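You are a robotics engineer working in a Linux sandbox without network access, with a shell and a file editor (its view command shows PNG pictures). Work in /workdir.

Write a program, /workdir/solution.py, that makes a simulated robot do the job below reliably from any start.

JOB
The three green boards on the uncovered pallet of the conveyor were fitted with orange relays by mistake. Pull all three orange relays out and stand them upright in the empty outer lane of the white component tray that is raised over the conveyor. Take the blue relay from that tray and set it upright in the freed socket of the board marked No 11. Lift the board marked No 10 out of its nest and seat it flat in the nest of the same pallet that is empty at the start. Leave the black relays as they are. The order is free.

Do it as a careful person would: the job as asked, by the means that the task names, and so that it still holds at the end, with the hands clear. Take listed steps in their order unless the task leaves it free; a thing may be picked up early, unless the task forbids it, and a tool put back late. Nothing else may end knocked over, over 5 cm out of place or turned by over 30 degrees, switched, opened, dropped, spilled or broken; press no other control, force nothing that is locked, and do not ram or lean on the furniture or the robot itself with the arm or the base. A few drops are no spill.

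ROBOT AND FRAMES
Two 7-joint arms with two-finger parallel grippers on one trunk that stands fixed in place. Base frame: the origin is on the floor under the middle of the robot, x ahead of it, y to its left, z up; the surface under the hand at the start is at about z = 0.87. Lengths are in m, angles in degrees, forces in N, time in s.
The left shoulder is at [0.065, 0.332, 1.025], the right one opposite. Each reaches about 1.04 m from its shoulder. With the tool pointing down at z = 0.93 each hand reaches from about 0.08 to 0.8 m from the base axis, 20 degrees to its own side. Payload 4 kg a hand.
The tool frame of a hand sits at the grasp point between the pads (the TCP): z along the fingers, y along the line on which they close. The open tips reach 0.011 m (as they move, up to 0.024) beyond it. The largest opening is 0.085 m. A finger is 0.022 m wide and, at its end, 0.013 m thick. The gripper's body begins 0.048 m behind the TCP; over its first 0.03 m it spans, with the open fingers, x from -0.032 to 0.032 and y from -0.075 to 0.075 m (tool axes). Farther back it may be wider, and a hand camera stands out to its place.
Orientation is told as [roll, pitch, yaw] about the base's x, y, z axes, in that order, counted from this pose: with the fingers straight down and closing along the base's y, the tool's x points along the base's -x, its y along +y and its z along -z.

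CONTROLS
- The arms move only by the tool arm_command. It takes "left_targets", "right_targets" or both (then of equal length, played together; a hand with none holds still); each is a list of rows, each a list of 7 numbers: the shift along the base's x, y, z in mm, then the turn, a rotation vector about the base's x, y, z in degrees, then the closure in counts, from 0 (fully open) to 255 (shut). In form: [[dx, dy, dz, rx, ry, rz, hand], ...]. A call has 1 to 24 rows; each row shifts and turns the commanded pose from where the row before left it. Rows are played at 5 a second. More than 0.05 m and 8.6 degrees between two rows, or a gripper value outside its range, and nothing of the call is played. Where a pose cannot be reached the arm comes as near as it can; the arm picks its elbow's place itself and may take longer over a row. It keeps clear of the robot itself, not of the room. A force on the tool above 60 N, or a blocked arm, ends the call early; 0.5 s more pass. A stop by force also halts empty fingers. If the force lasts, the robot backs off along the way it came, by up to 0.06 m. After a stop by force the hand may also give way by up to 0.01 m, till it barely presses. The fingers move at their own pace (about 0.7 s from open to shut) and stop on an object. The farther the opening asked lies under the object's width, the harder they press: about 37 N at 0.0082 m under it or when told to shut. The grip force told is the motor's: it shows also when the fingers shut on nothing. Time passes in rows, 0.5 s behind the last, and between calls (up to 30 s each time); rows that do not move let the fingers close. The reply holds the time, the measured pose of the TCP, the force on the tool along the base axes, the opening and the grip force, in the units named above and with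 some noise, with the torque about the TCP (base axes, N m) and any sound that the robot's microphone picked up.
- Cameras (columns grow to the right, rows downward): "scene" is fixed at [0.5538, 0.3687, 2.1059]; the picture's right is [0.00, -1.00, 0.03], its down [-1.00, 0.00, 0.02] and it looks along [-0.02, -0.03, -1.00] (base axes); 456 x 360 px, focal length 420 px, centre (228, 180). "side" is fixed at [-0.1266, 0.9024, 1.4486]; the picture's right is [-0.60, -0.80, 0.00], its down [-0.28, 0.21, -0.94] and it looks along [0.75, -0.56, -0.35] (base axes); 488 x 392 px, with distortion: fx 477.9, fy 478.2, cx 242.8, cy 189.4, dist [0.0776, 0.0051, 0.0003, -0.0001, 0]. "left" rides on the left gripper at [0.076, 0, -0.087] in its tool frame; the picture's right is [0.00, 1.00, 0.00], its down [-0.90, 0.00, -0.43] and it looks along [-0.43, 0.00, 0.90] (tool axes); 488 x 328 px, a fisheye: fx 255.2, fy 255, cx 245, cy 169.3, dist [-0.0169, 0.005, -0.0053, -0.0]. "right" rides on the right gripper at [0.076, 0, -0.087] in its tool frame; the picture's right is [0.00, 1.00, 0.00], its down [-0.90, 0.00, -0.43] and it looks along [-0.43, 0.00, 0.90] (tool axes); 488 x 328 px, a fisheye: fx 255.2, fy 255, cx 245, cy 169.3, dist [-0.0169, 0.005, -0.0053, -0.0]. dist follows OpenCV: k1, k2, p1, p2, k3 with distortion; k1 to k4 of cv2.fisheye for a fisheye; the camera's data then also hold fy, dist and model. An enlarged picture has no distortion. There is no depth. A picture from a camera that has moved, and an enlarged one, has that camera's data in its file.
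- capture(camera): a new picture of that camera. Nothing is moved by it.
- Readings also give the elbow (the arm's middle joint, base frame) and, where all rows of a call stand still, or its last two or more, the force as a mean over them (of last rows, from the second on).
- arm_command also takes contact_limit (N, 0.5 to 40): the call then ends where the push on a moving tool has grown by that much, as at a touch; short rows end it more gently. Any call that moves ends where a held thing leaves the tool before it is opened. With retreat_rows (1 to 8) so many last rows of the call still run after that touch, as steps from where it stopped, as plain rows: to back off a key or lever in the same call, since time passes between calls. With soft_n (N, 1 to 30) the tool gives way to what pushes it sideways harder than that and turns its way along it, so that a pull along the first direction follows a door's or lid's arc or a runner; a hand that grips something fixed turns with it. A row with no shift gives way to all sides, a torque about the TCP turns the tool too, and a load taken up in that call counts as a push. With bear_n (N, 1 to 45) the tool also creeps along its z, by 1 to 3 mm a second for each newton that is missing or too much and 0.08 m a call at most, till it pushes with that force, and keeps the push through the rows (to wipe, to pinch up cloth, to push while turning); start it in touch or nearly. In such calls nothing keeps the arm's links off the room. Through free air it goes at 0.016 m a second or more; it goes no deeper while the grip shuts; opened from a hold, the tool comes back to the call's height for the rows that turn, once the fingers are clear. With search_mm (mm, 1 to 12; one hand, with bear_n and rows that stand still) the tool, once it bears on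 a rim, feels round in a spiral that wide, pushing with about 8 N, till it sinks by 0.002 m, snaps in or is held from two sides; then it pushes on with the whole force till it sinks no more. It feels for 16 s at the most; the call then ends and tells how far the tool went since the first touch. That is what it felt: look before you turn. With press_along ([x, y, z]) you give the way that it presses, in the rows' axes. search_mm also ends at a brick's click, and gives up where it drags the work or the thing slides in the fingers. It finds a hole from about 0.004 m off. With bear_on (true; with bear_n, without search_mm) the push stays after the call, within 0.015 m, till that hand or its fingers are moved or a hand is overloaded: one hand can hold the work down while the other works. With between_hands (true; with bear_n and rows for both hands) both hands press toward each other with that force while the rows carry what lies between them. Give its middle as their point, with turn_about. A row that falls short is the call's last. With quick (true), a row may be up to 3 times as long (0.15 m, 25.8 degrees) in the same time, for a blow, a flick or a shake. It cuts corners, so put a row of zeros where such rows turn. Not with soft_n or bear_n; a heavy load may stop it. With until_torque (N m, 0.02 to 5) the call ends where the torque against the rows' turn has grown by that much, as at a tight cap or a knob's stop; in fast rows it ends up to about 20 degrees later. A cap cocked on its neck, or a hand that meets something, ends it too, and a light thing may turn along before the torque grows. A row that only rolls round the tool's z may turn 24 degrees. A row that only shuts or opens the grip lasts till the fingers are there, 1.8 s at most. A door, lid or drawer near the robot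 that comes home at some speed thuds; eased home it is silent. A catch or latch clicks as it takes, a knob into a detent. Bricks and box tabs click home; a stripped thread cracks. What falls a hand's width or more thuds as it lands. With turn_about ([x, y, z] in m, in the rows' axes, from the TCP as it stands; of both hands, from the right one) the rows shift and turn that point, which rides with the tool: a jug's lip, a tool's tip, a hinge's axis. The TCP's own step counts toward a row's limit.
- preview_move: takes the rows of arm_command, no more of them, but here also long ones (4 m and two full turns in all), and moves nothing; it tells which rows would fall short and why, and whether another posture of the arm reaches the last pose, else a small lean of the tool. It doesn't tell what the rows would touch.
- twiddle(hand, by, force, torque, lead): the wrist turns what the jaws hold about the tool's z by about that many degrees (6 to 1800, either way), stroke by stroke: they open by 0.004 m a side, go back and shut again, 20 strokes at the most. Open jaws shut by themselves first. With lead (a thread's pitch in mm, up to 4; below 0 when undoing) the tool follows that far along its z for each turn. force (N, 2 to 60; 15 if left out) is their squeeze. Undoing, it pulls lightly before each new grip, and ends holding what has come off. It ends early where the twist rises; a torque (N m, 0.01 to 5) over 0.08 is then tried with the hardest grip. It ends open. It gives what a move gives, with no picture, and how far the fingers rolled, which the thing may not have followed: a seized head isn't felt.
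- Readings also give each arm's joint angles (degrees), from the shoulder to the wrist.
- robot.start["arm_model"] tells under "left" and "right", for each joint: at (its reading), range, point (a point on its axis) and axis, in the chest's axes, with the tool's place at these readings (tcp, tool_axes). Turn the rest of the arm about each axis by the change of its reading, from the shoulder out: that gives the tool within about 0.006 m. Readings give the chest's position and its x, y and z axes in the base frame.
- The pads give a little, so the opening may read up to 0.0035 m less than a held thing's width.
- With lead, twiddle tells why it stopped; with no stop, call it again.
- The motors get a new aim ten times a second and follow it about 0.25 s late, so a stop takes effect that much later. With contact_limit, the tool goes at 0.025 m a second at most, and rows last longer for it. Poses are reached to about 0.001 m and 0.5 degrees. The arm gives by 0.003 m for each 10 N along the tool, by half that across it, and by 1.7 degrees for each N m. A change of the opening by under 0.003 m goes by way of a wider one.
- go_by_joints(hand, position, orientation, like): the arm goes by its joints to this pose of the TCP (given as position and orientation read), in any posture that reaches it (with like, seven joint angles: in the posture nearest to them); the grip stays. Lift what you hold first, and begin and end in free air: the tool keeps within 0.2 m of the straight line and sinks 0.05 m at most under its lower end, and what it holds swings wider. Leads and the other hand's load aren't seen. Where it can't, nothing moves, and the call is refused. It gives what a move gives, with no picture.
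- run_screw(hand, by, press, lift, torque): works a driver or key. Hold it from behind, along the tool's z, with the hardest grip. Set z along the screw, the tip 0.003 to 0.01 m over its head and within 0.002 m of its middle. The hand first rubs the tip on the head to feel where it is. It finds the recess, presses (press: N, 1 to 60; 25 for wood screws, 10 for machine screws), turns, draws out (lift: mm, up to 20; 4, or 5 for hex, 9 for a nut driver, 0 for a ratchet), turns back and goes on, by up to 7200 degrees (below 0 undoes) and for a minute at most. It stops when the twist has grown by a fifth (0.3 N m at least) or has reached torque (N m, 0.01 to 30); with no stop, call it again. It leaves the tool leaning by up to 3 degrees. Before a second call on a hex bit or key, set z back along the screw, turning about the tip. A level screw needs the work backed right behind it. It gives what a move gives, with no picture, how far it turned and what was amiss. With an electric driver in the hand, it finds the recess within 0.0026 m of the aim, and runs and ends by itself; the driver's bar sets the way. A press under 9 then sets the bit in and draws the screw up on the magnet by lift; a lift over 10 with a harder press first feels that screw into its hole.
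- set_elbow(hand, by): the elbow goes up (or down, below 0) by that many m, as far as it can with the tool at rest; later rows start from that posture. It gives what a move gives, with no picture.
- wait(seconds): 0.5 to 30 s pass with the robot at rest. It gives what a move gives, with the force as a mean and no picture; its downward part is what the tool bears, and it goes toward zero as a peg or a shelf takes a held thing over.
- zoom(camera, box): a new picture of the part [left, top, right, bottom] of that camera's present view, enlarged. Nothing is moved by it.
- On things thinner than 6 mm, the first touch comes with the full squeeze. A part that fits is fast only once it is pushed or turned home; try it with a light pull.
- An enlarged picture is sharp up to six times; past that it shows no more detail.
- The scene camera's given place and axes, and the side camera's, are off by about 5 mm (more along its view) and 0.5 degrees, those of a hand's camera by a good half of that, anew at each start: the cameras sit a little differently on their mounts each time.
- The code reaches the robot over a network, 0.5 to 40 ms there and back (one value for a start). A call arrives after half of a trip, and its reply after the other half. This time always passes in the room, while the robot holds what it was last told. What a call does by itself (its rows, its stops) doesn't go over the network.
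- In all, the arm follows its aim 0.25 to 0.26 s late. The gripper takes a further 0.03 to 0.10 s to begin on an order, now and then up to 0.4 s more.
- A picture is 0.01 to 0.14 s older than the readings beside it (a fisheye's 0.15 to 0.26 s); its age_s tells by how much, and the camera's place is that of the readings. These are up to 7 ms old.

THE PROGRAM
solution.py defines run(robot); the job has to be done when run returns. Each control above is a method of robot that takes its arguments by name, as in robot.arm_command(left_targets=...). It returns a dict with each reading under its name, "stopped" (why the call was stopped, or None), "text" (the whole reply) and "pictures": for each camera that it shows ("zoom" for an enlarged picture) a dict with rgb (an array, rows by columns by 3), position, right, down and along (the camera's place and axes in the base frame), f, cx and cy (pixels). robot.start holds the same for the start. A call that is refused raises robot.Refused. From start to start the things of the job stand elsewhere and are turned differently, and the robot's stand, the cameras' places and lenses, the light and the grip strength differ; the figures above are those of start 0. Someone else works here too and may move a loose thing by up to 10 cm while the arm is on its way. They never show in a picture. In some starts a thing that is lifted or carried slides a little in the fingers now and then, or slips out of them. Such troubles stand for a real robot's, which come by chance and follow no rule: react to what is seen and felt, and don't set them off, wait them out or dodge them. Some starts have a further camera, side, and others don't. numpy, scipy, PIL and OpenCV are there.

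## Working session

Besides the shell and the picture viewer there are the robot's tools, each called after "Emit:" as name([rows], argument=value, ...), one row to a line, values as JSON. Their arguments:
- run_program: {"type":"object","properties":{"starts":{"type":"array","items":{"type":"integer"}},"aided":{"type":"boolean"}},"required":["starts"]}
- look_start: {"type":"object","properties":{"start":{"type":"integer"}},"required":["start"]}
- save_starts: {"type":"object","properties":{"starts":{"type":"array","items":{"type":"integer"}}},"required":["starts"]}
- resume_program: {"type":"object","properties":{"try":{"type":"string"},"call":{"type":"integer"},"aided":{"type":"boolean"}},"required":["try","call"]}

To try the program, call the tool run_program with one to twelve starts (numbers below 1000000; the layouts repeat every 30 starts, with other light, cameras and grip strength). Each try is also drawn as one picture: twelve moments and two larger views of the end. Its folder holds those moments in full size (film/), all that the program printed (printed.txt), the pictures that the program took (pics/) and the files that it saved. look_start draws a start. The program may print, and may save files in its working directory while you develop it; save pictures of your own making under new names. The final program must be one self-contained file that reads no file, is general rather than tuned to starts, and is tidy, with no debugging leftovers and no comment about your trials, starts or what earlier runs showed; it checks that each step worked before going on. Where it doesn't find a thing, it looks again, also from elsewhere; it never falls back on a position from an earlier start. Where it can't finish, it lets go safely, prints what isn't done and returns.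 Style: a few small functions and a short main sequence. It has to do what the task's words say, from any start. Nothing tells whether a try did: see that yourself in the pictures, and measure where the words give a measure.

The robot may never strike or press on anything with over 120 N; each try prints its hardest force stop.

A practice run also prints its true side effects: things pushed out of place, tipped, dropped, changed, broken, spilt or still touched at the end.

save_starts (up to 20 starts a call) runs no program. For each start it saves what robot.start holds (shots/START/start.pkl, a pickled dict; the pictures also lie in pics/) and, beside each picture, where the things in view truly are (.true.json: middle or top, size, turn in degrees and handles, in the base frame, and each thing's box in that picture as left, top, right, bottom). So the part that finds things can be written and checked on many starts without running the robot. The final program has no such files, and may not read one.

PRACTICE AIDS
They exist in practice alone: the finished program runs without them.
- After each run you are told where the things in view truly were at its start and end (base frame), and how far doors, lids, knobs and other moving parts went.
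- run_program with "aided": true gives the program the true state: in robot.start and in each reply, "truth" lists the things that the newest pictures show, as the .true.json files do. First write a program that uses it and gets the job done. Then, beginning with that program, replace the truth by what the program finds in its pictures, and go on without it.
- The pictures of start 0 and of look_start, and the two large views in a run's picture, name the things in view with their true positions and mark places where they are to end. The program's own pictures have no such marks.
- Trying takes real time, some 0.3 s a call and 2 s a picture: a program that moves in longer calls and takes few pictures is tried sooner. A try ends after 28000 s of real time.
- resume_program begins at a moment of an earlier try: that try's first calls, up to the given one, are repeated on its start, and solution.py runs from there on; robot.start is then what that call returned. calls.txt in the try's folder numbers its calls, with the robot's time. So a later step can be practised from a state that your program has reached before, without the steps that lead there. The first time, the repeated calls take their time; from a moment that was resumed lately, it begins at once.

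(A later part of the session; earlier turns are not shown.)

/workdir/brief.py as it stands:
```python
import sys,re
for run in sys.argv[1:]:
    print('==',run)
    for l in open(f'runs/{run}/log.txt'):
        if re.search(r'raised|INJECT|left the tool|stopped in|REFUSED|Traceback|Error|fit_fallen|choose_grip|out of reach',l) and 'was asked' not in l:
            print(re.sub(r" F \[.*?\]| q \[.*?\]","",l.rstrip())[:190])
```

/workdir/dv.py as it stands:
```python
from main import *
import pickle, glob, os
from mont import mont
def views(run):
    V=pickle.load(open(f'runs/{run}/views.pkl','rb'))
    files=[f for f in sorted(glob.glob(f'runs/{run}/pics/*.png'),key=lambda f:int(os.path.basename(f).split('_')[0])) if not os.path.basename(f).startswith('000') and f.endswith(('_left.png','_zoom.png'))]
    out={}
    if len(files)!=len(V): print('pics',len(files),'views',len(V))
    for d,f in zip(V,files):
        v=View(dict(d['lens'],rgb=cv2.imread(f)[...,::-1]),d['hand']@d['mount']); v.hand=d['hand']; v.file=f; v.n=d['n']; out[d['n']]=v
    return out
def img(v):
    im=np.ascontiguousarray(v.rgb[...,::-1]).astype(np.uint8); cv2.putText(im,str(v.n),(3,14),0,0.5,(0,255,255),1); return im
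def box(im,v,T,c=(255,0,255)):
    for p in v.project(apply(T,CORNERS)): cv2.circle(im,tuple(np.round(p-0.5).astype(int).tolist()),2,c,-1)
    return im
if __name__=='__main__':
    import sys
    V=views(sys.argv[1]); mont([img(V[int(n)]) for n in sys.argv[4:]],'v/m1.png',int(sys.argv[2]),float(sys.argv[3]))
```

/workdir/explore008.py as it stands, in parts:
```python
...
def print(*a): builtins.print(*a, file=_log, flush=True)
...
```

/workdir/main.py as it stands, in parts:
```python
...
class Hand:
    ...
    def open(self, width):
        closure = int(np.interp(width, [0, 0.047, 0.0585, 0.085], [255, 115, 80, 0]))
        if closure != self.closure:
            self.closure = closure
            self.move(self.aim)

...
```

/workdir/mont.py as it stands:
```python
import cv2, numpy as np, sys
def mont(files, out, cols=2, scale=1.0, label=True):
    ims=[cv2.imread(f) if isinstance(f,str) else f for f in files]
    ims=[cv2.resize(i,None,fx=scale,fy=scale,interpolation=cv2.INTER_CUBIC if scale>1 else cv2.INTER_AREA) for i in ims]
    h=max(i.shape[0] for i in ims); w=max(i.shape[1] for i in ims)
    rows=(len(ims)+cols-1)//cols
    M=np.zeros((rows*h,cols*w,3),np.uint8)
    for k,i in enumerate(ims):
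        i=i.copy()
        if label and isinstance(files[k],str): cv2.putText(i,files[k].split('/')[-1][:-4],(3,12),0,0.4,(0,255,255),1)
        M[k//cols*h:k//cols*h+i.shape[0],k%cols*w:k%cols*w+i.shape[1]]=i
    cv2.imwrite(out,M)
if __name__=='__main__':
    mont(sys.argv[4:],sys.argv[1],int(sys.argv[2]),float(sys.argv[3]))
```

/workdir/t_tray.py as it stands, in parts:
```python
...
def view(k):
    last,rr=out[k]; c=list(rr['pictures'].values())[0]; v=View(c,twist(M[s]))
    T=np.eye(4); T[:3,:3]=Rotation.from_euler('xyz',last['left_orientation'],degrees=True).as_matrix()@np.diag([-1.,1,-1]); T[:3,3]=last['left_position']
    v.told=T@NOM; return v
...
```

Emit:
run_program(starts=[42,43,44,45,46,47,48,49], aided=true)

```text
start 42: the program ran to its end; ended at 343 s after 354 calls; force stops 0; side effects: none; picture: runs/019_start42/film.png
truly, at the start (base frame, m): relay middle [0.524, 0.35, 0.948], turned -90.0 degrees; third lane of the cell component tray top [0.631, 0.659, 1.064], turned -90.0 degrees; relay middle [0.674, 0.35, 0.948], turned -90.0 degrees; relay middle [0.524, 0.163, 0.948], turned -90.0 degrees; relay middle [0.551, 0.771, 1.079], turned -90.0 degrees; relay socket of board No 11 top [0.674, 0.35, 0.933], turned -90.0 degrees; circuit board middle [0.522, 0.111, 0.941], turned -90.0 degrees; back right nest of pallet 3 top [0.672, 0.111, 0.931], turned -90.0 degrees; emergency stop cover middle [0.291, 0.294, 0.903], turned to -0.0 degrees (shut 0.0, open 135.0); main switch middle [0.295, -0.285, 0.79], turned to 90.0 degrees (shut 0.0, open 90.0); conveyor emergency stop middle [0.292, 0.294, 0.897], slid to 0.0 (shut 0.0, open 0.007); conveyor key switch middle [0.292, 0.337, 0.885], turned to 0.0 degrees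 (shut 0.0, open 90.0); conveyor direction switch middle [0.292, 0.373, 0.885], turned to 0.0 degrees (shut -45.0, open 45.0); circuit board middle [0.522, 0.298, 0.941], turned -90.0 degrees; conveyor start button middle [0.292, 0.41, 0.875], slid to -0.0 (shut 0.0, open 0.004); conveyor stop button middle [0.292, 0.448, 0.875], slid to -0.0 (shut 0.0, open 0.004)
truly, at the end (base frame, m): relay middle [0.53, 0.657, 1.079], turned 90.0 degrees; third lane of the cell component tray top [0.631, 0.659, 1.064], turned -90.0 degrees; relay middle [0.671, 0.657, 1.079], turned -91.0 degrees; relay middle [0.6, 0.658, 1.079], turned -90.0 degrees; relay middle [0.675, 0.35, 0.948], turned -90.0 degrees; relay socket of board No 11 top [0.674, 0.349, 0.933], turned -90.0 degrees; circuit board middle [0.673, 0.111, 0.941], turned -90.0 degrees; back right nest of pallet 3 top [0.673, 0.111, 0.931], turned -90.0 degrees; cell component tray middle [0.631, 0.751, 1.071], turned -90.0 degrees; circuit board middle [0.522, 0.652, 0.941], turned -90.0 degrees; circuit board middle [0.672, 0.652, 0.941], turned -90.0 degrees; relay middle [0.501, 0.834, 1.079], turned -91.0 degrees; relay middle [0.552, 0.834, 1.079], turned -90.0 degrees; circuit board middle [0.524, 0.296, 0.941], turned -90.0 degrees; main switch middle [0.295, -0.285, 0.79], turned to 90.0 degrees (shut 0.0, open 90.0); relay middle [0.603, 0.834, 1.079], turned -90.0 degrees
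truly, parts that move: emergency stop cover turns from 0 (shut) to 135 (open) degrees: -0 at the start, -0 to -0 on the way, -0 at the end; main switch turns from 0 (shut) to 90 (open) degrees: 90 at the start, 90 to 90 on the way, 90 at the end; conveyor emergency stop slides from 0 (shut) to 7 (open) mm: 0 at the start, 0 to 0 on the way, 0 at the end; conveyor key switch turns from 0 (shut) to 90 (open) degrees: 0 at the start, 0 to 0 on the way, 0 at the end; conveyor direction switch turns from -45 (shut) to 45 (open) degrees: 0 at the start, 0 to 0 on the way, 0 at the end; conveyor start button slides from 0 (shut) to 4 (open) mm: -0 at the start, -0 to -0 on the way, -0 at the end; conveyor stop button slides from 0 (shut) to 4 (open) mm: -0 at the start, -0 to -0 on the way, -0 at the end
Setback: stopped in row 7 (left hand): the held thing left the tool; the commanded pose is now the measured one

start 43: the program ran to its end; ended at 244 s after 250 calls; force stops 0; side effects: none; picture: runs/019_start43/film.png
truly, at the start (base frame, m): relay middle [0.524, 0.35, 0.948], turned -90.0 degrees; third lane of the cell component tray top [0.631, 0.68, 1.064], turned -90.0 degrees; relay middle [0.674, 0.35, 0.948], turned -90.0 degrees; relay middle [0.524, 0.163, 0.948], turned -90.0 degrees; relay middle [0.551, 0.792, 1.079], turned -90.0 degrees; relay socket of board No 11 top [0.674, 0.35, 0.933], turned -90.0 degrees; circuit board middle [0.522, 0.111, 0.941], turned -90.0 degrees; back right nest of pallet 3 top [0.672, 0.111, 0.931], turned -90.0 degrees; main switch middle [0.295, -0.285, 0.79], turned to 90.0 degrees (shut 0.0, open 90.0); emergency stop cover middle [0.291, 0.294, 0.903], turned to -0.0 degrees (shut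 0.0, open 135.0); conveyor emergency stop middle [0.292, 0.294, 0.897], slid to 0.0 (shut 0.0, open 0.007); conveyor key switch middle [0.292, 0.337, 0.885], turned to 0.0 degrees (shut 0.0, open 90.0); conveyor direction switch middle [0.292, 0.373, 0.885], turned to 0.0 degrees (shut -45.0, open 45.0); conveyor start button middle [0.292, 0.41, 0.875], slid to -0.0 (shut 0.0, open 0.004); conveyor stop button middle [0.292, 0.448, 0.875], slid to -0.0 (shut 0.0, open 0.004); circuit board middle [0.522, 0.298, 0.941], turned -90.0 degrees
truly, at the end (base frame, m): relay middle [0.531, 0.678, 1.079], turned -90.0 degrees; third lane of the cell component tray top [0.631, 0.68, 1.064], turned -90.0 degrees; relay middle [0.67, 0.677, 1.079], turned -90.0 degrees; relay middle [0.6, 0.678, 1.079], turned -90.0 degrees; relay middle [0.675, 0.35, 0.948], turned -90.0 degrees; relay socket of board No 11 top [0.675, 0.35, 0.933], turned -90.0 degrees; circuit board middle [0.673, 0.112, 0.941], turned -90.0 degrees; back right nest of pallet 3 top [0.673, 0.111, 0.931], turned -90.0 degrees; circuit board middle [0.522, 0.652, 0.941], turned -90.0 degrees; cell component tray middle [0.631, 0.772, 1.071], turned -90.0 degrees; circuit board middle [0.522, 0.299, 0.941], turned -90.0 degrees; main switch middle [0.295, -0.285, 0.79], turned to 90.0 degrees (shut 0.0, open 90.0); circuit board middle [0.672, 0.652, 0.941], turned -90.0 degrees; circuit board middle [0.673, 0.298, 0.941], turned -90.0 degrees; relay middle [0.501, 0.855, 1.079], turned -91.0 degrees; relay middle [0.552, 0.855, 1.079], turned -90.0 degrees
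truly, parts that move: main switch turns from 0 (shut) to 90 (open) degrees: 90 at the start, 90 to 90 on the way, 90 at the end; emergency stop cover turns from 0 (shut) to 135 (open) degrees: -0 at the start, -0 to -0 on the way, -0 at the end; conveyor emergency stop slides from 0 (shut) to 7 (open) mm: 0 at the start, 0 to 0 on the way, 0 at the end; conveyor key switch turns from 0 (shut) to 90 (open) degrees: 0 at the start, 0 to 0 on the way, 0 at the end; conveyor direction switch turns from -45 (shut) to 45 (open) degrees: 0 at the start, 0 to 0 on the way, 0 at the end; conveyor start button slides from 0 (shut) to 4 (open) mm: -0 at the start, -0 to -0 on the way, -0 at the end; conveyor stop button slides from 0 (shut) to 4 (open) mm: -0 at the start, -0 to -0 on the way, -0 at the end

start 44: the program ran to its end; ended at 240 s after 240 calls; force stops 0; side effects: none; picture: runs/019_start44/film.png
truly, at the start (base frame, m): relay middle [0.524, 0.35, 0.948], turned -90.0 degrees; third lane of the cell component tray top [0.631, 0.653, 1.064], turned -90.0 degrees; relay middle [0.674, 0.35, 0.948], turned -90.0 degrees; relay middle [0.524, 0.163, 0.948], turned -90.0 degrees; relay middle [0.551, 0.765, 1.079], turned -90.0 degrees; relay socket of board No 11 top [0.674, 0.35, 0.933], turned -90.0 degrees; circuit board middle [0.522, 0.111, 0.941], turned -90.0 degrees; back right nest of pallet 3 top [0.672, 0.111, 0.931], turned -90.0 degrees; main switch middle [0.295, -0.285, 0.79], turned to 90.0 degrees (shut 0.0, open 90.0); emergency stop cover middle [0.291, 0.294, 0.903], turned to -0.0 degrees (shut 0.0, open 135.0); conveyor emergency stop middle [0.292, 0.294, 0.897], slid to 0.0 (shut 0.0, open 0.007); conveyor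 direction switch middle [0.292, 0.373, 0.885], turned to 0.0 degrees (shut -45.0, open 45.0); conveyor key switch middle [0.292, 0.337, 0.885], turned to 0.0 degrees (shut 0.0, open 90.0); conveyor start button middle [0.292, 0.41, 0.875], slid to -0.0 (shut 0.0, open 0.004); conveyor stop button middle [0.292, 0.448, 0.875], slid to -0.0 (shut 0.0, open 0.004); circuit board middle [0.522, 0.298, 0.941], turned -90.0 degrees
truly, at the end (base frame, m): relay middle [0.532, 0.651, 1.079], turned -90.0 degrees; third lane of the cell component tray top [0.631, 0.653, 1.064], turned -90.0 degrees; relay middle [0.672, 0.651, 1.079], turned -90.0 degrees; relay middle [0.601, 0.651, 1.079], turned -90.0 degrees; relay middle [0.675, 0.35, 0.948], turned -90.0 degrees; relay socket of board No 11 top [0.675, 0.35, 0.933], turned -90.0 degrees; circuit board middle [0.673, 0.111, 0.941], turned -89.0 degrees; back right nest of pallet 3 top [0.673, 0.111, 0.931], turned -90.0 degrees; cell component tray middle [0.631, 0.745, 1.071], turned -90.0 degrees; circuit board middle [0.522, 0.652, 0.941], turned -90.0 degrees; circuit board middle [0.522, 0.298, 0.941], turned -90.0 degrees; main switch middle [0.295, -0.285, 0.79], turned to 90.0 degrees (shut 0.0, open 90.0); relay middle [0.501, 0.828, 1.079], turned -91.0 degrees; relay middle [0.552, 0.828, 1.079], turned -90.0 degrees; circuit board middle [0.672, 0.652, 0.941], turned -90.0 degrees; relay middle [0.603, 0.828, 1.079], turned -90.0 degrees
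truly, parts that move: main switch turns from 0 (shut) to 90 (open) degrees: 90 at the start, 90 to 90 on the way, 90 at the end; emergency stop cover turns from 0 (shut) to 135 (open) degrees: -0 at the start, -0 to -0 on the way, -0 at the end; conveyor emergency stop slides from 0 (shut) to 7 (open) mm: 0 at the start, 0 to 0 on the way, 0 at the end; conveyor direction switch turns from -45 (shut) to 45 (open) degrees: 0 at the start, 0 to 0 on the way, 0 at the end; conveyor key switch turns from 0 (shut) to 90 (open) degrees: 0 at the start, 0 to 0 on the way, 0 at the end; conveyor start button slides from 0 (shut) to 4 (open) mm: -0 at the start, -0 to -0 on the way, -0 at the end; conveyor stop button slides from 0 (shut) to 4 (open) mm: -0 at the start, -0 to -0 on the way, -0 at the end

start 45: the program ran to its end; ended at 249 s after 237 calls; force stops 0; side effects: none; picture: runs/019_start45/film.png
truly, at the start (base frame, m): relay middle [0.474, 0.3, 0.948], turned -90.0 degrees; third lane of the cell component tray top [0.581, 0.627, 1.064], turned -90.0 degrees; relay middle [0.624, 0.3, 0.948], turned -90.0 degrees; relay middle [0.474, 0.113, 0.948], turned -90.0 degrees; relay middle [0.501, 0.739, 1.079], turned -90.0 degrees; relay socket of board No 11 top [0.624, 0.3, 0.933], turned -90.0 degrees; circuit board middle [0.472, 0.061, 0.941], turned -90.0 degrees; back right nest of pallet 3 top [0.622, 0.061, 0.931], turned -90.0 degrees; main switch middle [0.245, -0.335, 0.79], turned to 90.0 degrees (shut 0.0, open 90.0); circuit board middle [0.472, 0.248, 0.941], turned -90.0 degrees; circuit board middle [0.472, 0.602, 0.941], turned -90.0 degrees; conveyor stop button middle [0.242, 0.398, 0.875], slid to -0.0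 (shut 0.0, open 0.004); conveyor direction switch middle [0.242, 0.323, 0.885], turned to 0.0 degrees (shut -45.0, open 45.0); conveyor start button middle [0.242, 0.36, 0.875], slid to -0.0 (shut 0.0, open 0.004); emergency stop cover middle [0.241, 0.244, 0.903], turned to -0.0 degrees (shut 0.0, open 135.0); conveyor key switch middle [0.242, 0.287, 0.885], turned to 0.0 degrees (shut 0.0, open 90.0)
truly, at the end (base frame, m): relay middle [0.483, 0.626, 1.079], turned -90.0 degrees; third lane of the cell component tray top [0.581, 0.627, 1.064], turned -90.0 degrees; relay middle [0.622, 0.625, 1.079], turned -90.0 degrees; relay middle [0.554, 0.625, 1.079], turned -90.0 degrees; relay middle [0.625, 0.301, 0.948], turned -90.0 degrees; relay socket of board No 11 top [0.625, 0.3, 0.933], turned -90.0 degrees; circuit board middle [0.623, 0.061, 0.941], turned -90.0 degrees; back right nest of pallet 3 top [0.623, 0.061, 0.931], turned -90.0 degrees; circuit board middle [0.472, 0.602, 0.941], turned -90.0 degrees; cell component tray middle [0.581, 0.719, 1.071], turned -90.0 degrees; circuit board middle [0.473, 0.248, 0.941], turned -90.0 degrees; circuit board middle [0.622, 0.602, 0.941], turned -90.0 degrees; main switch middle [0.245, -0.335, 0.79], turned to 90.0 degrees (shut 0.0, open 90.0); relay middle [0.451, 0.802, 1.079], turned -91.0 degrees; circuit board middle [0.623, 0.248, 0.941], turned -90.0 degrees; relay middle [0.502, 0.802, 1.079], turned -90.0 degrees
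truly, parts that move: main switch turns from 0 (shut) to 90 (open) degrees: 90 at the start, 90 to 90 on the way, 90 at the end; conveyor stop button slides from 0 (shut) to 4 (open) mm: -0 at the start, -0 to -0 on the way, -0 at the end; conveyor direction switch turns from -45 (shut) to 45 (open) degrees: 0 at the start, 0 to 0 on the way, 0 at the end; conveyor start button slides from 0 (shut) to 4 (open) mm: -0 at the start, -0 to -0 on the way, -0 at the end; emergency stop cover turns from 0 (shut) to 135 (open) degrees: -0 at the start, -0 to -0 on the way, -0 at the end; conveyor key switch turns from 0 (shut) to 90 (open) degrees: 0 at the start, 0 to 0 on the way, 0 at the end; conveyor emergency stop slides from 0 (shut) to 7 (open) mm: 0 at the start, 0 to 0 on the way, 0 at the end

start 46: the program ran to its end; ended at 268 s after 262 calls; force stops 0; side effects: none; picture: runs/019_start46/film.png
truly, at the start (base frame, m): relay middle [0.524, 0.35, 0.948], turned -90.0 degrees; third lane of the cell component tray top [0.631, 0.652, 1.064], turned -90.0 degrees; relay middle [0.674, 0.35, 0.948], turned -90.0 degrees; relay middle [0.524, 0.163, 0.948], turned -90.0 degrees; relay middle [0.551, 0.764, 1.079], turned -90.0 degrees; relay socket of board No 11 top [0.674, 0.35, 0.933], turned -90.0 degrees; circuit board middle [0.522, 0.111, 0.941], turned -90.0 degrees; back right nest of pallet 3 top [0.672, 0.111, 0.931], turned -90.0 degrees; main switch middle [0.295, -0.285, 0.79], turned to 90.0 degrees (shut 0.0, open 90.0); emergency stop cover middle [0.291, 0.294, 0.903], turned to -0.0 degrees (shut 0.0, open 135.0); conveyor emergency stop middle [0.292, 0.294, 0.897], slid to 0.0 (shut 0.0, open 0.007); conveyor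 direction switch middle [0.292, 0.373, 0.885], turned to 0.0 degrees (shut -45.0, open 45.0); conveyor key switch middle [0.292, 0.337, 0.885], turned to 0.0 degrees (shut 0.0, open 90.0); conveyor start button middle [0.292, 0.41, 0.875], slid to -0.0 (shut 0.0, open 0.004); conveyor stop button middle [0.292, 0.448, 0.875], slid to -0.0 (shut 0.0, open 0.004); circuit board middle [0.522, 0.298, 0.941], turned -90.0 degrees
truly, at the end (base frame, m): relay middle [0.531, 0.651, 1.079], turned -89.0 degrees; third lane of the cell component tray top [0.631, 0.652, 1.064], turned -90.0 degrees; relay middle [0.67, 0.651, 1.079], turned -90.0 degrees; relay middle [0.6, 0.65, 1.079], turned -90.0 degrees; relay middle [0.674, 0.351, 0.948], turned -90.0 degrees; relay socket of board No 11 top [0.674, 0.35, 0.933], turned -90.0 degrees; circuit board middle [0.671, 0.112, 0.941], turned -90.0 degrees; back right nest of pallet 3 top [0.672, 0.111, 0.931], turned -90.0 degrees; cell component tray middle [0.631, 0.744, 1.071], turned -90.0 degrees; circuit board middle [0.522, 0.652, 0.941], turned -90.0 degrees; circuit board middle [0.523, 0.298, 0.941], turned -90.0 degrees; main switch middle [0.295, -0.285, 0.79], turned to 90.0 degrees (shut 0.0, open 90.0); relay middle [0.501, 0.827, 1.079], turned -91.0 degrees; relay middle [0.552, 0.827, 1.079], turned -90.0 degrees; circuit board middle [0.672, 0.652, 0.941], turned -90.0 degrees; relay middle [0.603, 0.827, 1.079], turned -90.0 degrees
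truly, parts that move: main switch turns from 0 (shut) to 90 (open) degrees: 90 at the start, 90 to 90 on the way, 90 at the end; emergency stop cover turns from 0 (shut) to 135 (open) degrees: -0 at the start, -0 to -0 on the way, -0 at the end; conveyor emergency stop slides from 0 (shut) to 7 (open) mm: 0 at the start, 0 to 0 on the way, 0 at the end; conveyor direction switch turns from -45 (shut) to 45 (open) degrees: 0 at the start, 0 to 0 on the way, 0 at the end; conveyor key switch turns from 0 (shut) to 90 (open) degrees: 0 at the start, 0 to 0 on the way, 0 at the end; conveyor start button slides from 0 (shut) to 4 (open) mm: -0 at the start, -0 to -0 on the way, -0 at the end; conveyor stop button slides from 0 (shut) to 4 (open) mm: -0 at the start, -0 to -0 on the way, -0 at the end

start 47: the program ran to its end; ended at 240 s after 227 calls; force stops 0; side effects: none; picture: runs/019_start47/film.png
truly, at the start (base frame, m): relay middle [0.524, 0.3, 0.948], turned -90.0 degrees; third lane of the cell component tray top [0.631, 0.632, 1.064], turned -90.0 degrees; relay middle [0.674, 0.3, 0.948], turned -90.0 degrees; relay middle [0.524, 0.113, 0.948], turned -90.0 degrees; relay middle [0.551, 0.744, 1.079], turned -90.0 degrees; relay socket of board No 11 top [0.674, 0.3, 0.933], turned -90.0 degrees; circuit board middle [0.522, 0.061, 0.941], turned -90.0 degrees; back right nest of pallet 3 top [0.672, 0.061, 0.931], turned -90.0 degrees; main switch middle [0.295, -0.335, 0.79], turned to 90.0 degrees (shut 0.0, open 90.0); emergency stop cover middle [0.291, 0.244, 0.903], turned to -0.0 degrees (shut 0.0, open 135.0); conveyor direction switch middle [0.292, 0.323, 0.885], turned to 0.0 degrees (shut -45.0, open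 45.0); conveyor key switch middle [0.292, 0.287, 0.885], turned to 0.0 degrees (shut 0.0, open 90.0); conveyor emergency stop middle [0.292, 0.244, 0.897], slid to 0.0 (shut 0.0, open 0.007); conveyor start button middle [0.292, 0.36, 0.875], slid to -0.0 (shut 0.0, open 0.004); conveyor stop button middle [0.292, 0.398, 0.875], slid to -0.0 (shut 0.0, open 0.004); circuit board middle [0.522, 0.248, 0.941], turned -90.0 degrees
truly, at the end (base frame, m): relay middle [0.531, 0.63, 1.079], turned -89.0 degrees; third lane of the cell component tray top [0.631, 0.632, 1.064], turned -90.0 degrees; relay middle [0.67, 0.63, 1.079], turned -90.0 degrees; relay middle [0.601, 0.63, 1.079], turned -90.0 degrees; relay middle [0.675, 0.3, 0.948], turned -90.0 degrees; relay socket of board No 11 top [0.675, 0.3, 0.933], turned -90.0 degrees; circuit board middle [0.672, 0.061, 0.941], turned -90.0 degrees; back right nest of pallet 3 top [0.673, 0.061, 0.931], turned -90.0 degrees; circuit board middle [0.522, 0.602, 0.941], turned -90.0 degrees; circuit board middle [0.522, 0.248, 0.941], turned -90.0 degrees; main switch middle [0.295, -0.335, 0.79], turned to 90.0 degrees (shut 0.0, open 90.0); cell component tray middle [0.631, 0.724, 1.071], turned -90.0 degrees; circuit board middle [0.672, 0.602, 0.941], turned -90.0 degrees; circuit board middle [0.673, 0.248, 0.941], turned -90.0 degrees; relay middle [0.501, 0.807, 1.079], turned -91.0 degrees; relay middle [0.552, 0.807, 1.079], turned -90.0 degrees
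truly, parts that move: main switch turns from 0 (shut) to 90 (open) degrees: 90 at the start, 90 to 90 on the way, 90 at the end; emergency stop cover turns from 0 (shut) to 135 (open) degrees: -0 at the start, -0 to -0 on the way, -0 at the end; conveyor direction switch turns from -45 (shut) to 45 (open) degrees: 0 at the start, 0 to 0 on the way, 0 at the end; conveyor key switch turns from 0 (shut) to 90 (open) degrees: 0 at the start, 0 to 0 on the way, 0 at the end; conveyor emergency stop slides from 0 (shut) to 7 (open) mm: 0 at the start, 0 to 0 on the way, 0 at the end; conveyor start button slides from 0 (shut) to 4 (open) mm: -0 at the start, -0 to -0 on the way, -0 at the end; conveyor stop button slides from 0 (shut) to 4 (open) mm: -0 at the start, -0 to -0 on the way, -0 at the end

start 48: the program ran to its end; ended at 324 s after 327 calls; force stops 0; side effects: none; picture: runs/019_start48/film.png
truly, at the start (base frame, m): relay middle [0.524, 0.35, 0.948], turned -90.0 degrees; third lane of the cell component tray top [0.631, 0.684, 1.064], turned -90.0 degrees; relay middle [0.674, 0.35, 0.948], turned -90.0 degrees; relay middle [0.524, 0.163, 0.948], turned -90.0 degrees; relay middle [0.551, 0.796, 1.079], turned -90.0 degrees; relay socket of board No 11 top [0.674, 0.35, 0.933], turned -90.0 degrees; circuit board middle [0.522, 0.111, 0.941], turned -90.0 degrees; back right nest of pallet 3 top [0.672, 0.111, 0.931], turned -90.0 degrees; main switch middle [0.295, -0.285, 0.79], turned to 90.0 degrees (shut 0.0, open 90.0); emergency stop cover middle [0.291, 0.294, 0.903], turned to -0.0 degrees (shut 0.0, open 135.0); conveyor emergency stop middle [0.292, 0.294, 0.897], slid to 0.0 (shut 0.0, open 0.007); conveyor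 direction switch middle [0.292, 0.373, 0.885], turned to 0.0 degrees (shut -45.0, open 45.0); conveyor key switch middle [0.292, 0.337, 0.885], turned to 0.0 degrees (shut 0.0, open 90.0); conveyor start button middle [0.292, 0.41, 0.875], slid to -0.0 (shut 0.0, open 0.004); conveyor stop button middle [0.292, 0.448, 0.875], slid to -0.0 (shut 0.0, open 0.004); circuit board middle [0.522, 0.298, 0.941], turned -90.0 degrees
truly, at the end (base frame, m): relay middle [0.532, 0.682, 1.079], turned -90.0 degrees; third lane of the cell component tray top [0.631, 0.684, 1.064], turned -90.0 degrees; relay middle [0.673, 0.682, 1.079], turned -90.0 degrees; relay middle [0.603, 0.681, 1.079], turned -90.0 degrees; relay middle [0.674, 0.352, 0.948], turned -90.0 degrees; relay socket of board No 11 top [0.674, 0.351, 0.933], turned -90.0 degrees; circuit board middle [0.673, 0.112, 0.941], turned -90.0 degrees; back right nest of pallet 3 top [0.673, 0.111, 0.931], turned -90.0 degrees; circuit board middle [0.522, 0.652, 0.941], turned -90.0 degrees; cell component tray middle [0.631, 0.776, 1.071], turned -90.0 degrees; circuit board middle [0.672, 0.652, 0.941], turned -90.0 degrees; circuit board middle [0.522, 0.298, 0.941], turned -90.0 degrees; main switch middle [0.295, -0.285, 0.79], turned to 90.0 degrees (shut 0.0, open 90.0); circuit board middle [0.672, 0.299, 0.941], turned -90.0 degrees; relay middle [0.552, 0.859, 1.079], turned -90.0 degrees; relay middle [0.501, 0.859, 1.079], turned -91.0 degrees
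truly, parts that move: main switch turns from 0 (shut) to 90 (open) degrees: 90 at the start, 90 to 90 on the way, 90 at the end; emergency stop cover turns from 0 (shut) to 135 (open) degrees: -0 at the start, -0 to -0 on the way, -0 at the end; conveyor emergency stop slides from 0 (shut) to 7 (open) mm: 0 at the start, 0 to 0 on the way, 0 at the end; conveyor direction switch turns from -45 (shut) to 45 (open) degrees: 0 at the start, 0 to 0 on the way, 0 at the end; conveyor key switch turns from 0 (shut) to 90 (open) degrees: 0 at the start, 0 to 0 on the way, 0 at the end; conveyor start button slides from 0 (shut) to 4 (open) mm: -0 at the start, -0 to -0 on the way, -0 at the end; conveyor stop button slides from 0 (shut) to 4 (open) mm: -0 at the start, -0 to -0 on the way, -0 at the end
Setback: it slid in the fingers

start 49: the program ran to its end; ended at 229 s after 224 calls; force stops 0; side effects: none; picture: runs/019_start49/film.png
truly, at the start (base frame, m): relay middle [0.524, 0.3, 0.948], turned -90.0 degrees; third lane of the cell component tray top [0.631, 0.628, 1.064], turned -90.0 degrees; relay middle [0.674, 0.3, 0.948], turned -90.0 degrees; relay middle [0.524, 0.113, 0.948], turned -90.0 degrees; relay middle [0.551, 0.74, 1.079], turned -90.0 degrees; relay socket of board No 11 top [0.674, 0.3, 0.933], turned -90.0 degrees; circuit board middle [0.522, 0.061, 0.941], turned -90.0 degrees; back right nest of pallet 3 top [0.672, 0.061, 0.931], turned -90.0 degrees; main switch middle [0.295, -0.335, 0.79], turned to 90.0 degrees (shut 0.0, open 90.0); emergency stop cover middle [0.291, 0.244, 0.903], turned to -0.0 degrees (shut 0.0, open 135.0); conveyor emergency stop middle [0.292, 0.244, 0.897], slid to 0.0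 (shut 0.0, open 0.007); conveyor direction switch middle [0.292, 0.323, 0.885], turned to 0.0 degrees (shut -45.0, open 45.0); conveyor key switch middle [0.292, 0.287, 0.885], turned to 0.0 degrees (shut 0.0, open 90.0); conveyor start button middle [0.292, 0.36, 0.875], slid to -0.0 (shut 0.0, open 0.004); conveyor stop button middle [0.292, 0.398, 0.875], slid to -0.0 (shut 0.0, open 0.004); circuit board middle [0.522, 0.248, 0.941], turned -90.0 degrees
truly, at the end (base frame, m): relay middle [0.531, 0.627, 1.079], turned -90.0 degrees; third lane of the cell component tray top [0.631, 0.628, 1.064], turned -90.0 degrees; relay middle [0.67, 0.627, 1.079], turned -90.0 degrees; relay middle [0.601, 0.627, 1.079], turned -90.0 degrees; relay middle [0.674, 0.299, 0.948], turned -90.0 degrees; relay socket of board No 11 top [0.674, 0.299, 0.933], turned -90.0 degrees; circuit board middle [0.673, 0.061, 0.941], turned -90.0 degrees; back right nest of pallet 3 top [0.673, 0.061, 0.931], turned -90.0 degrees; circuit board middle [0.522, 0.602, 0.941], turned -90.0 degrees; cell component tray middle [0.631, 0.72, 1.071], turned -90.0 degrees; circuit board middle [0.523, 0.248, 0.941], turned -90.0 degrees; main switch middle [0.295, -0.335, 0.79], turned to 90.0 degrees (shut 0.0, open 90.0); circuit board middle [0.672, 0.602, 0.941], turned -90.0 degrees; circuit board middle [0.672, 0.247, 0.941], turned -90.0 degrees; relay middle [0.501, 0.803, 1.079], turned -91.0 degrees; relay middle [0.552, 0.803, 1.079], turned -90.0 degrees
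truly, parts that move: main switch turns from 0 (shut) to 90 (open) degrees: 90 at the start, 90 to 90 on the way, 90 at the end; emergency stop cover turns from 0 (shut) to 135 (open) degrees: -0 at the start, -0 to -0 on the way, -0 at the end; conveyor emergency stop slides from 0 (shut) to 7 (open) mm: 0 at the start, 0 to 0 on the way, 0 at the end; conveyor direction switch turns from -45 (shut) to 45 (open) degrees: 0 at the start, 0 to 0 on the way, 0 at the end; conveyor key switch turns from 0 (shut) to 90 (open) degrees: 0 at the start, 0 to 0 on the way, 0 at the end; conveyor start button slides from 0 (shut) to 4 (open) mm: -0 at the start, -0 to -0 on the way, -0 at the end; conveyor stop button slides from 0 (shut) to 4 (open) mm: -0 at the start, -0 to -0 on the way, -0 at the end
```

```bash
cd /workdir && cat > near.py <<'EOF'
import re,sys,glob,numpy as np
for run in sorted(sum((glob.glob('runs/'+a+'*') for a in sys.argv[1:]),[])):
    t=open(run+'/log.txt').read()
    F=[np.linalg.norm(eval(x)) for x in re.findall(r' F (\[.*?\])',t)]
    print(run[5:],'touch',t.count('was asked'),'carry',t.count('* carry')+t.count('! carry'),'heldNone',len(re.findall(r'fit_held.*None',t)),'upNone',len(re.findall(r'fit_upright.*None',t)),'boardNone',len(re.findall(r'fit_board.*None',t)),
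      'stillF',len(re.findall(r'still_home.*False',t)),'Fmax %.0f'%max(F),'go',t.count(' go_ '),'labels',re.findall(r'read_label.*-> (\w+)',t),'pat',min(map(float,re.findall(r'find_pattern.*?-> \[([\d.]+)',t)[:2])))
EOF
python3 near.py 018 019; python3 brief.py 019_start42 019_start46 019_start48 | cut -c1-130; grep -B12 -A8 "carry raised it slid" runs/019_start48/log.txt | sed -E 's/ q \[[^]]*\]//' | cut -c1-150
```

```text
018_start11 touch 5 carry 6 heldNone 0 upNone 1 boardNone 9 stillF 0 Fmax 3 go 2 labels ['None', '11', '10'] pat 0.659
018_start3 touch 5 carry 7 heldNone 1 upNone 1 boardNone 0 stillF 0 Fmax 3 go 1 labels ['None', '11', '10'] pat 0.623
018_start5 touch 5 carry 5 heldNone 0 upNone 0 boardNone 0 stillF 0 Fmax 2 go 2 labels ['None', '11', '10'] pat 0.64
018_start9 touch 5 carry 5 heldNone 0 upNone 0 boardNone 0 stillF 0 Fmax 2 go 2 labels ['None', '11', '10'] pat 0.595
019_start42 touch 6 carry 7 heldNone 0 upNone 1 boardNone 4 stillF 0 Fmax 2 go 2 labels ['None', '11', '10'] pat 0.644
019_start43 touch 6 carry 5 heldNone 0 upNone 0 boardNone 1 stillF 0 Fmax 2 go 1 labels ['None', '11', '10'] pat 0.667
019_start44 touch 5 carry 5 heldNone 0 upNone 0 boardNone 1 stillF 0 Fmax 3 go 1 labels ['None', '11', '10'] pat 0.616
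019_start45 touch 5 carry 5 heldNone 0 upNone 0 boardNone 0 stillF 0 Fmax 2 go 2 labels ['None', '11', '10'] pat 0.64
019_start46 touch 6 carry 5 heldNone 0 upNone 0 boardNone 0 stillF 0 Fmax 2 go 1 labels ['None', '11', '10'] pat 0.627
019_start47 touch 5 carry 5 heldNone 0 upNone 0 boardNone 0 stillF 0 Fmax 2 go 2 labels ['None', '11', '10'] pat 0.68
019_start48 touch 6 carry 6 heldNone 0 upNone 0 boardNone 8 stillF 0 Fmax 2 go 2 labels ['None', '11', '10'] pat 0.66
019_start49 touch 5 carry 5 heldNone 0 upNone 0 boardNone 0 stillF 0 Fmax 2 go 2 labels ['None', '11', '10'] pat 0.597
== 019_start42
19 set 28.9 [0.5739, 0.248, 1.0783] [-0.1, 15.1, 120.2] w 0.0852  left hand out of reach, approached as far as the arm can: row 1
  * choose_grip [] -> [<667.3 349.5 967.8 | r0.3 l30.0 y-0.1>, 1]
  * choose_grip [] -> [<543.8 771.0 1098.3 | r0.5 l30.0 y-0.3>, 1]
  * choose_grip [] -> [<517.2 162.3 968.0 | r0.5 l30.0 y-0.2>, 1]
  * choose_grip [] -> [<517.3 349.5 967.8 | r-0.3 l30.0 y0.1>, 1]
179 arm 185.1 [0.5637, 0.383, 1.1648] [-0.3, 29.7, -179.5] w 0.0 stopped in row 7 (left hand): the held thing left the tool; the c
  ! carry raised stopped in row 7 (left hand): the held thing left the tool; the commanded pose is now the
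  * fit_fallen [orange] -> <478.3 353.2 951.1 | r75.7 l0.1 y98.2>
  * choose_grip [] -> [<480.7 353.5 972.9 | r0.1 l-10.0 y8.2>, 0]
230 set 234.1 [0.6561, 0.1441, 0.9953] [-0.1, 55.2, 89.7] w 0.0502  left hand out of reach, approached as far as the arm can: row 
  * choose_grip [] -> [<651.0 126.8 966.1 | r-0.1 l30.0 y-1.4>, 1]
== 019_start46
  * choose_grip [] -> [<667.2 349.8 968.8 | r0.6 l30.0 y-0.3>, 1]
  * choose_grip [] -> [<543.6 764.3 1098.7 | r0.1 l30.0 y-0.2>, 1]
  * choose_grip [] -> [<517.3 162.7 968.9 | r-0.3 l30.0 y0.1>, 1]
  * choose_grip [] -> [<517.1 349.8 968.6 | r0.3 l30.0 y-0.3>, 1]
== 019_start48
19 set 27.7 [0.5739, 0.2534, 1.0786] [0.2, 14.6, 120.0] w 0.0853  left hand out of reach, approached as far as the arm can: row 1
  * choose_grip [] -> [<667.0 349.9 968.6 | r0.3 l30.0 y-0.1>, 1]
  ! carry raised it slid in the fingers
82 arm 96.1 [0.5954, 0.7844, 1.1916] [-0.2, 30.0, 179.8] w 0.0847  left hand out of reach, approached as far as the arm can: row 4
  * choose_grip [] -> [<667.6 350.9 968.6 | r-0.6 l30.0 y-0.2>, 1]
  * choose_grip [] -> [<543.9 796.5 1099.1 | r-0.1 l30.0 y0.0>, 1]
  * choose_grip [] -> [<517.3 162.9 968.0 | r-0.2 l30.0 y0.1>, 1]
  * choose_grip [] -> [<517.7 350.2 968.9 | r-0.7 l30.0 y0.4>, 1]
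60 arm 71.4 [0.6675, 0.3498, 0.9683] [-0.3, 29.8, 179.7] F [-0.3, -0.4, -0.4] w 0.0473 
  * take [, <667.0 349.9 968.6 | r0.3 l30.0 y-0.1>, 0.047, 0.032] -> None
62 arm 73.9 [0.6665, 0.3505, 0.9926] [-0.3, 29.8, 179.7] F [0.3, -0.5, 0.1] w 0.0318 
      truth 62 [('relay', 674, 351, 965, -90, 2)]
      truth 63 [('relay', 674, 350, 962, -90, 3)]
    share 0.97 <673.1 350.2 961.8 | r0.2 l-2.5 y-0.5>
    share 0.97 <673.1 350.2 961.8 | r0.3 l-2.5 y-0.5>
  * fit_held [orange] -> <673.1 350.2 961.8 | r0.2 l-2.5 y-0.5>
65 arm 76.5 [0.6679, 0.3504, 0.98] [-0.3, 29.9, 179.7] F [0.2, -0.3, 0.8] w 0.0318 stopped in row 6 (left hand): the force on the tool changed by as m
      truth 65 [('relay', 525, 350, 948, -90, 0), ('relay', 675, 350, 949, -90, 3), ('circu', 523, 298, 941, -90, 0)]
      truth 66 [('relay', 674, 351, 948, -91, 0)]
67 arm 78.6 [0.6666, 0.3503, 1.0206] [-0.3, 29.9, 179.7] F [0.4, -0.3, -0.7] w 0.0469 
  ! carry raised it slid in the fingers
68 arm 81.1 [0.5273, 0.5096, 1.2187] [0.1, 24.9, 179.8] F [-1.0, -0.7, 0.4] w 0.0469 
70 arm 85.1 [0.555, 0.149, 1.0637] [0.3, 29.9, -179.9] F [-0.6, 0.5, 0.3] w 0.0847 
  * find_blobs [view72, orange] -> [<526.2 162.9 963.2 | r0.0 l-0.0 y-0.1>]
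  * find_blobs [view72, blue] -> []
73 arm 87.7 [0.5547, 0.3401, 1.0648] [0.2, 30.0, 180.0] F [0.2, -0.6, 0.4] w 0.0847 
  * find_blobs [view75, orange] -> [<527.0 349.9 963.2 | r0.0 l-0.0 y-0.1>, <669.5 350.2 963.2 | r0.0 l-0.0 y-0.1>]
  * find_blobs [view75, blue] -> []
76 arm 90.8 [0.5548, 0.4897, 1.1306] [0.2, 29.9, 180.0] F [0.3, 0.1, 1.7] w 0.0847 
```

```bash
cd /workdir && grep -E "fit_board" runs/018_start11/log.txt runs/019_start48/log.txt runs/019_start42/log.txt | sed 's/runs.01._//; s/.log.txt: *\* fit_board//' | cut -c1-70 | paste - - | column -t -s$'\t'; python3 - <<'EOF'
from dv import *
import re
ims=[]
for run in ('018_start11','019_start48','019_start42'):
    V=views(run); ns=[int(n) for n in re.findall(r'fit_board \[view(\d+)\] -> None',open(f'runs/{run}/log.txt').read())]
    ims+=[cv2.resize(img(V[n]),(400,400*V[n].rgb.shape[0]//V[n].rgb.shape[1])) for n in ns[:3]]
mont(ims,'v/m1.png',3,1.0)
EOF
```

```text
bash: column: command not found
```

View /workdir/v/m1.png

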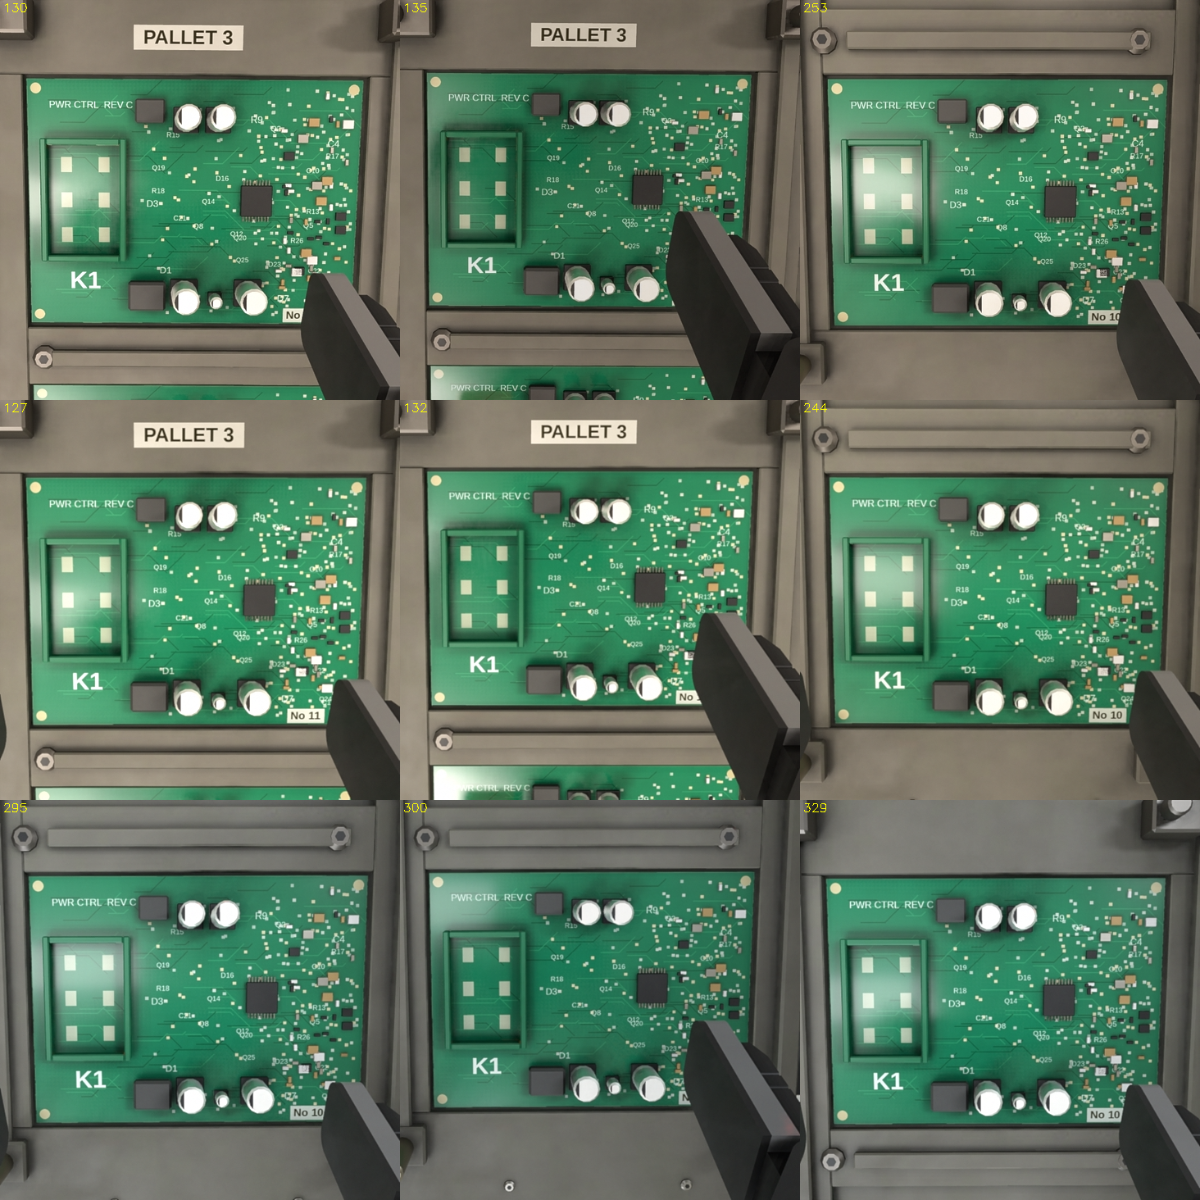

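```bash
cd /workdir && for r in 019_start43 019_start44 019_start48 018_start11 019_start46; do echo $r; grep -E "fit_board" runs/$r/log.txt | sed 's/ *\* fit_board//; s/\[view//; s/\] ->//' | tail -7 | tr '\n' ';'; echo; done; python3 - <<'EOF'
from dv import *
import re
ims=[]
for run in ('019_start43','019_start44','019_start48','018_start11'):
    V=views(run); ns=[int(n) for n in re.findall(r'fit_board \[view(\d+)\] -> None',open(f'runs/{run}/log.txt').read())]
    ims+=[img(V[n]) for n in ns if V[n].lens.get('model')=='fisheye'][:2]
print(len(ims)); mont(ims,'v/m1.png',2,1.1)
EOF
```

```text
019_start43
 89 <672.2 297.9 934.4 | r0.3 l0.0 y-0.1>; 211 <522.2 110.9 934.2 | r0.3 l0.1 y0.0>; 219 <522.1 110.4 956.7 | r-0.1 l-0.1 y-0.1>; 222 <671.4 111.3 959.2 | r-0.6 l-0.2 y-0.3>; 227 None; 235 <672.3 111.5 934.4 | r0.4 l0.0 y-0.3>;
019_start44
 97 <672.1 297.6 933.8 | r0.3 l0.1 y-0.2>; 201 <522.2 110.2 933.6 | r0.3 l0.0 y-0.1>; 208 <522.8 107.9 956.2 | r0.1 l-0.0 y0.2>; 211 None; 217 <672.5 110.1 933.5 | r-0.3 l0.2 y0.5>; 225 <671.9 110.4 934.0 | r0.3 l0.0 y0.5>;
019_start48
 270 <672.1 112.1 932.8 | r-0.0 l0.1 y0.2>; 278 None; 283 None; 288 <672.5 112.4 933.6 | r0.5 l0.1 y0.1>; 296 None; 301 None; 306 <672.4 112.3 933.5 | r0.4 l0.0 y0.1>;
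018_start11
 280 <672.9 60.6 932.9 | r-0.0 l0.1 y0.4>; 288 None; 293 None; 298 <672.9 60.5 933.6 | r0.3 l0.0 y0.4>; 306 None; 311 None; 316 <672.9 60.7 933.6 | r0.4 l0.1 y0.3>;
019_start46
 89 <672.1 297.7 933.7 | r0.4 l-0.0 y-0.1>; 208 <522.2 110.9 933.5 | r0.4 l0.1 y-0.1>; 218 <522.6 109.0 958.0 | r-0.0 l-0.1 y0.2>; 221 <673.1 107.7 956.3 | r-0.8 l-0.2 y0.2>; 228 <671.0 111.8 932.7 | r-0.1 l-0.0 y-0.2>; 236 <671.0 111.6 933.6 | r0.4 l0.0 y-0.4>; 244 <671.0 112.0 933.5 | r0.4 l-0.0 y-0.3>;
3
```

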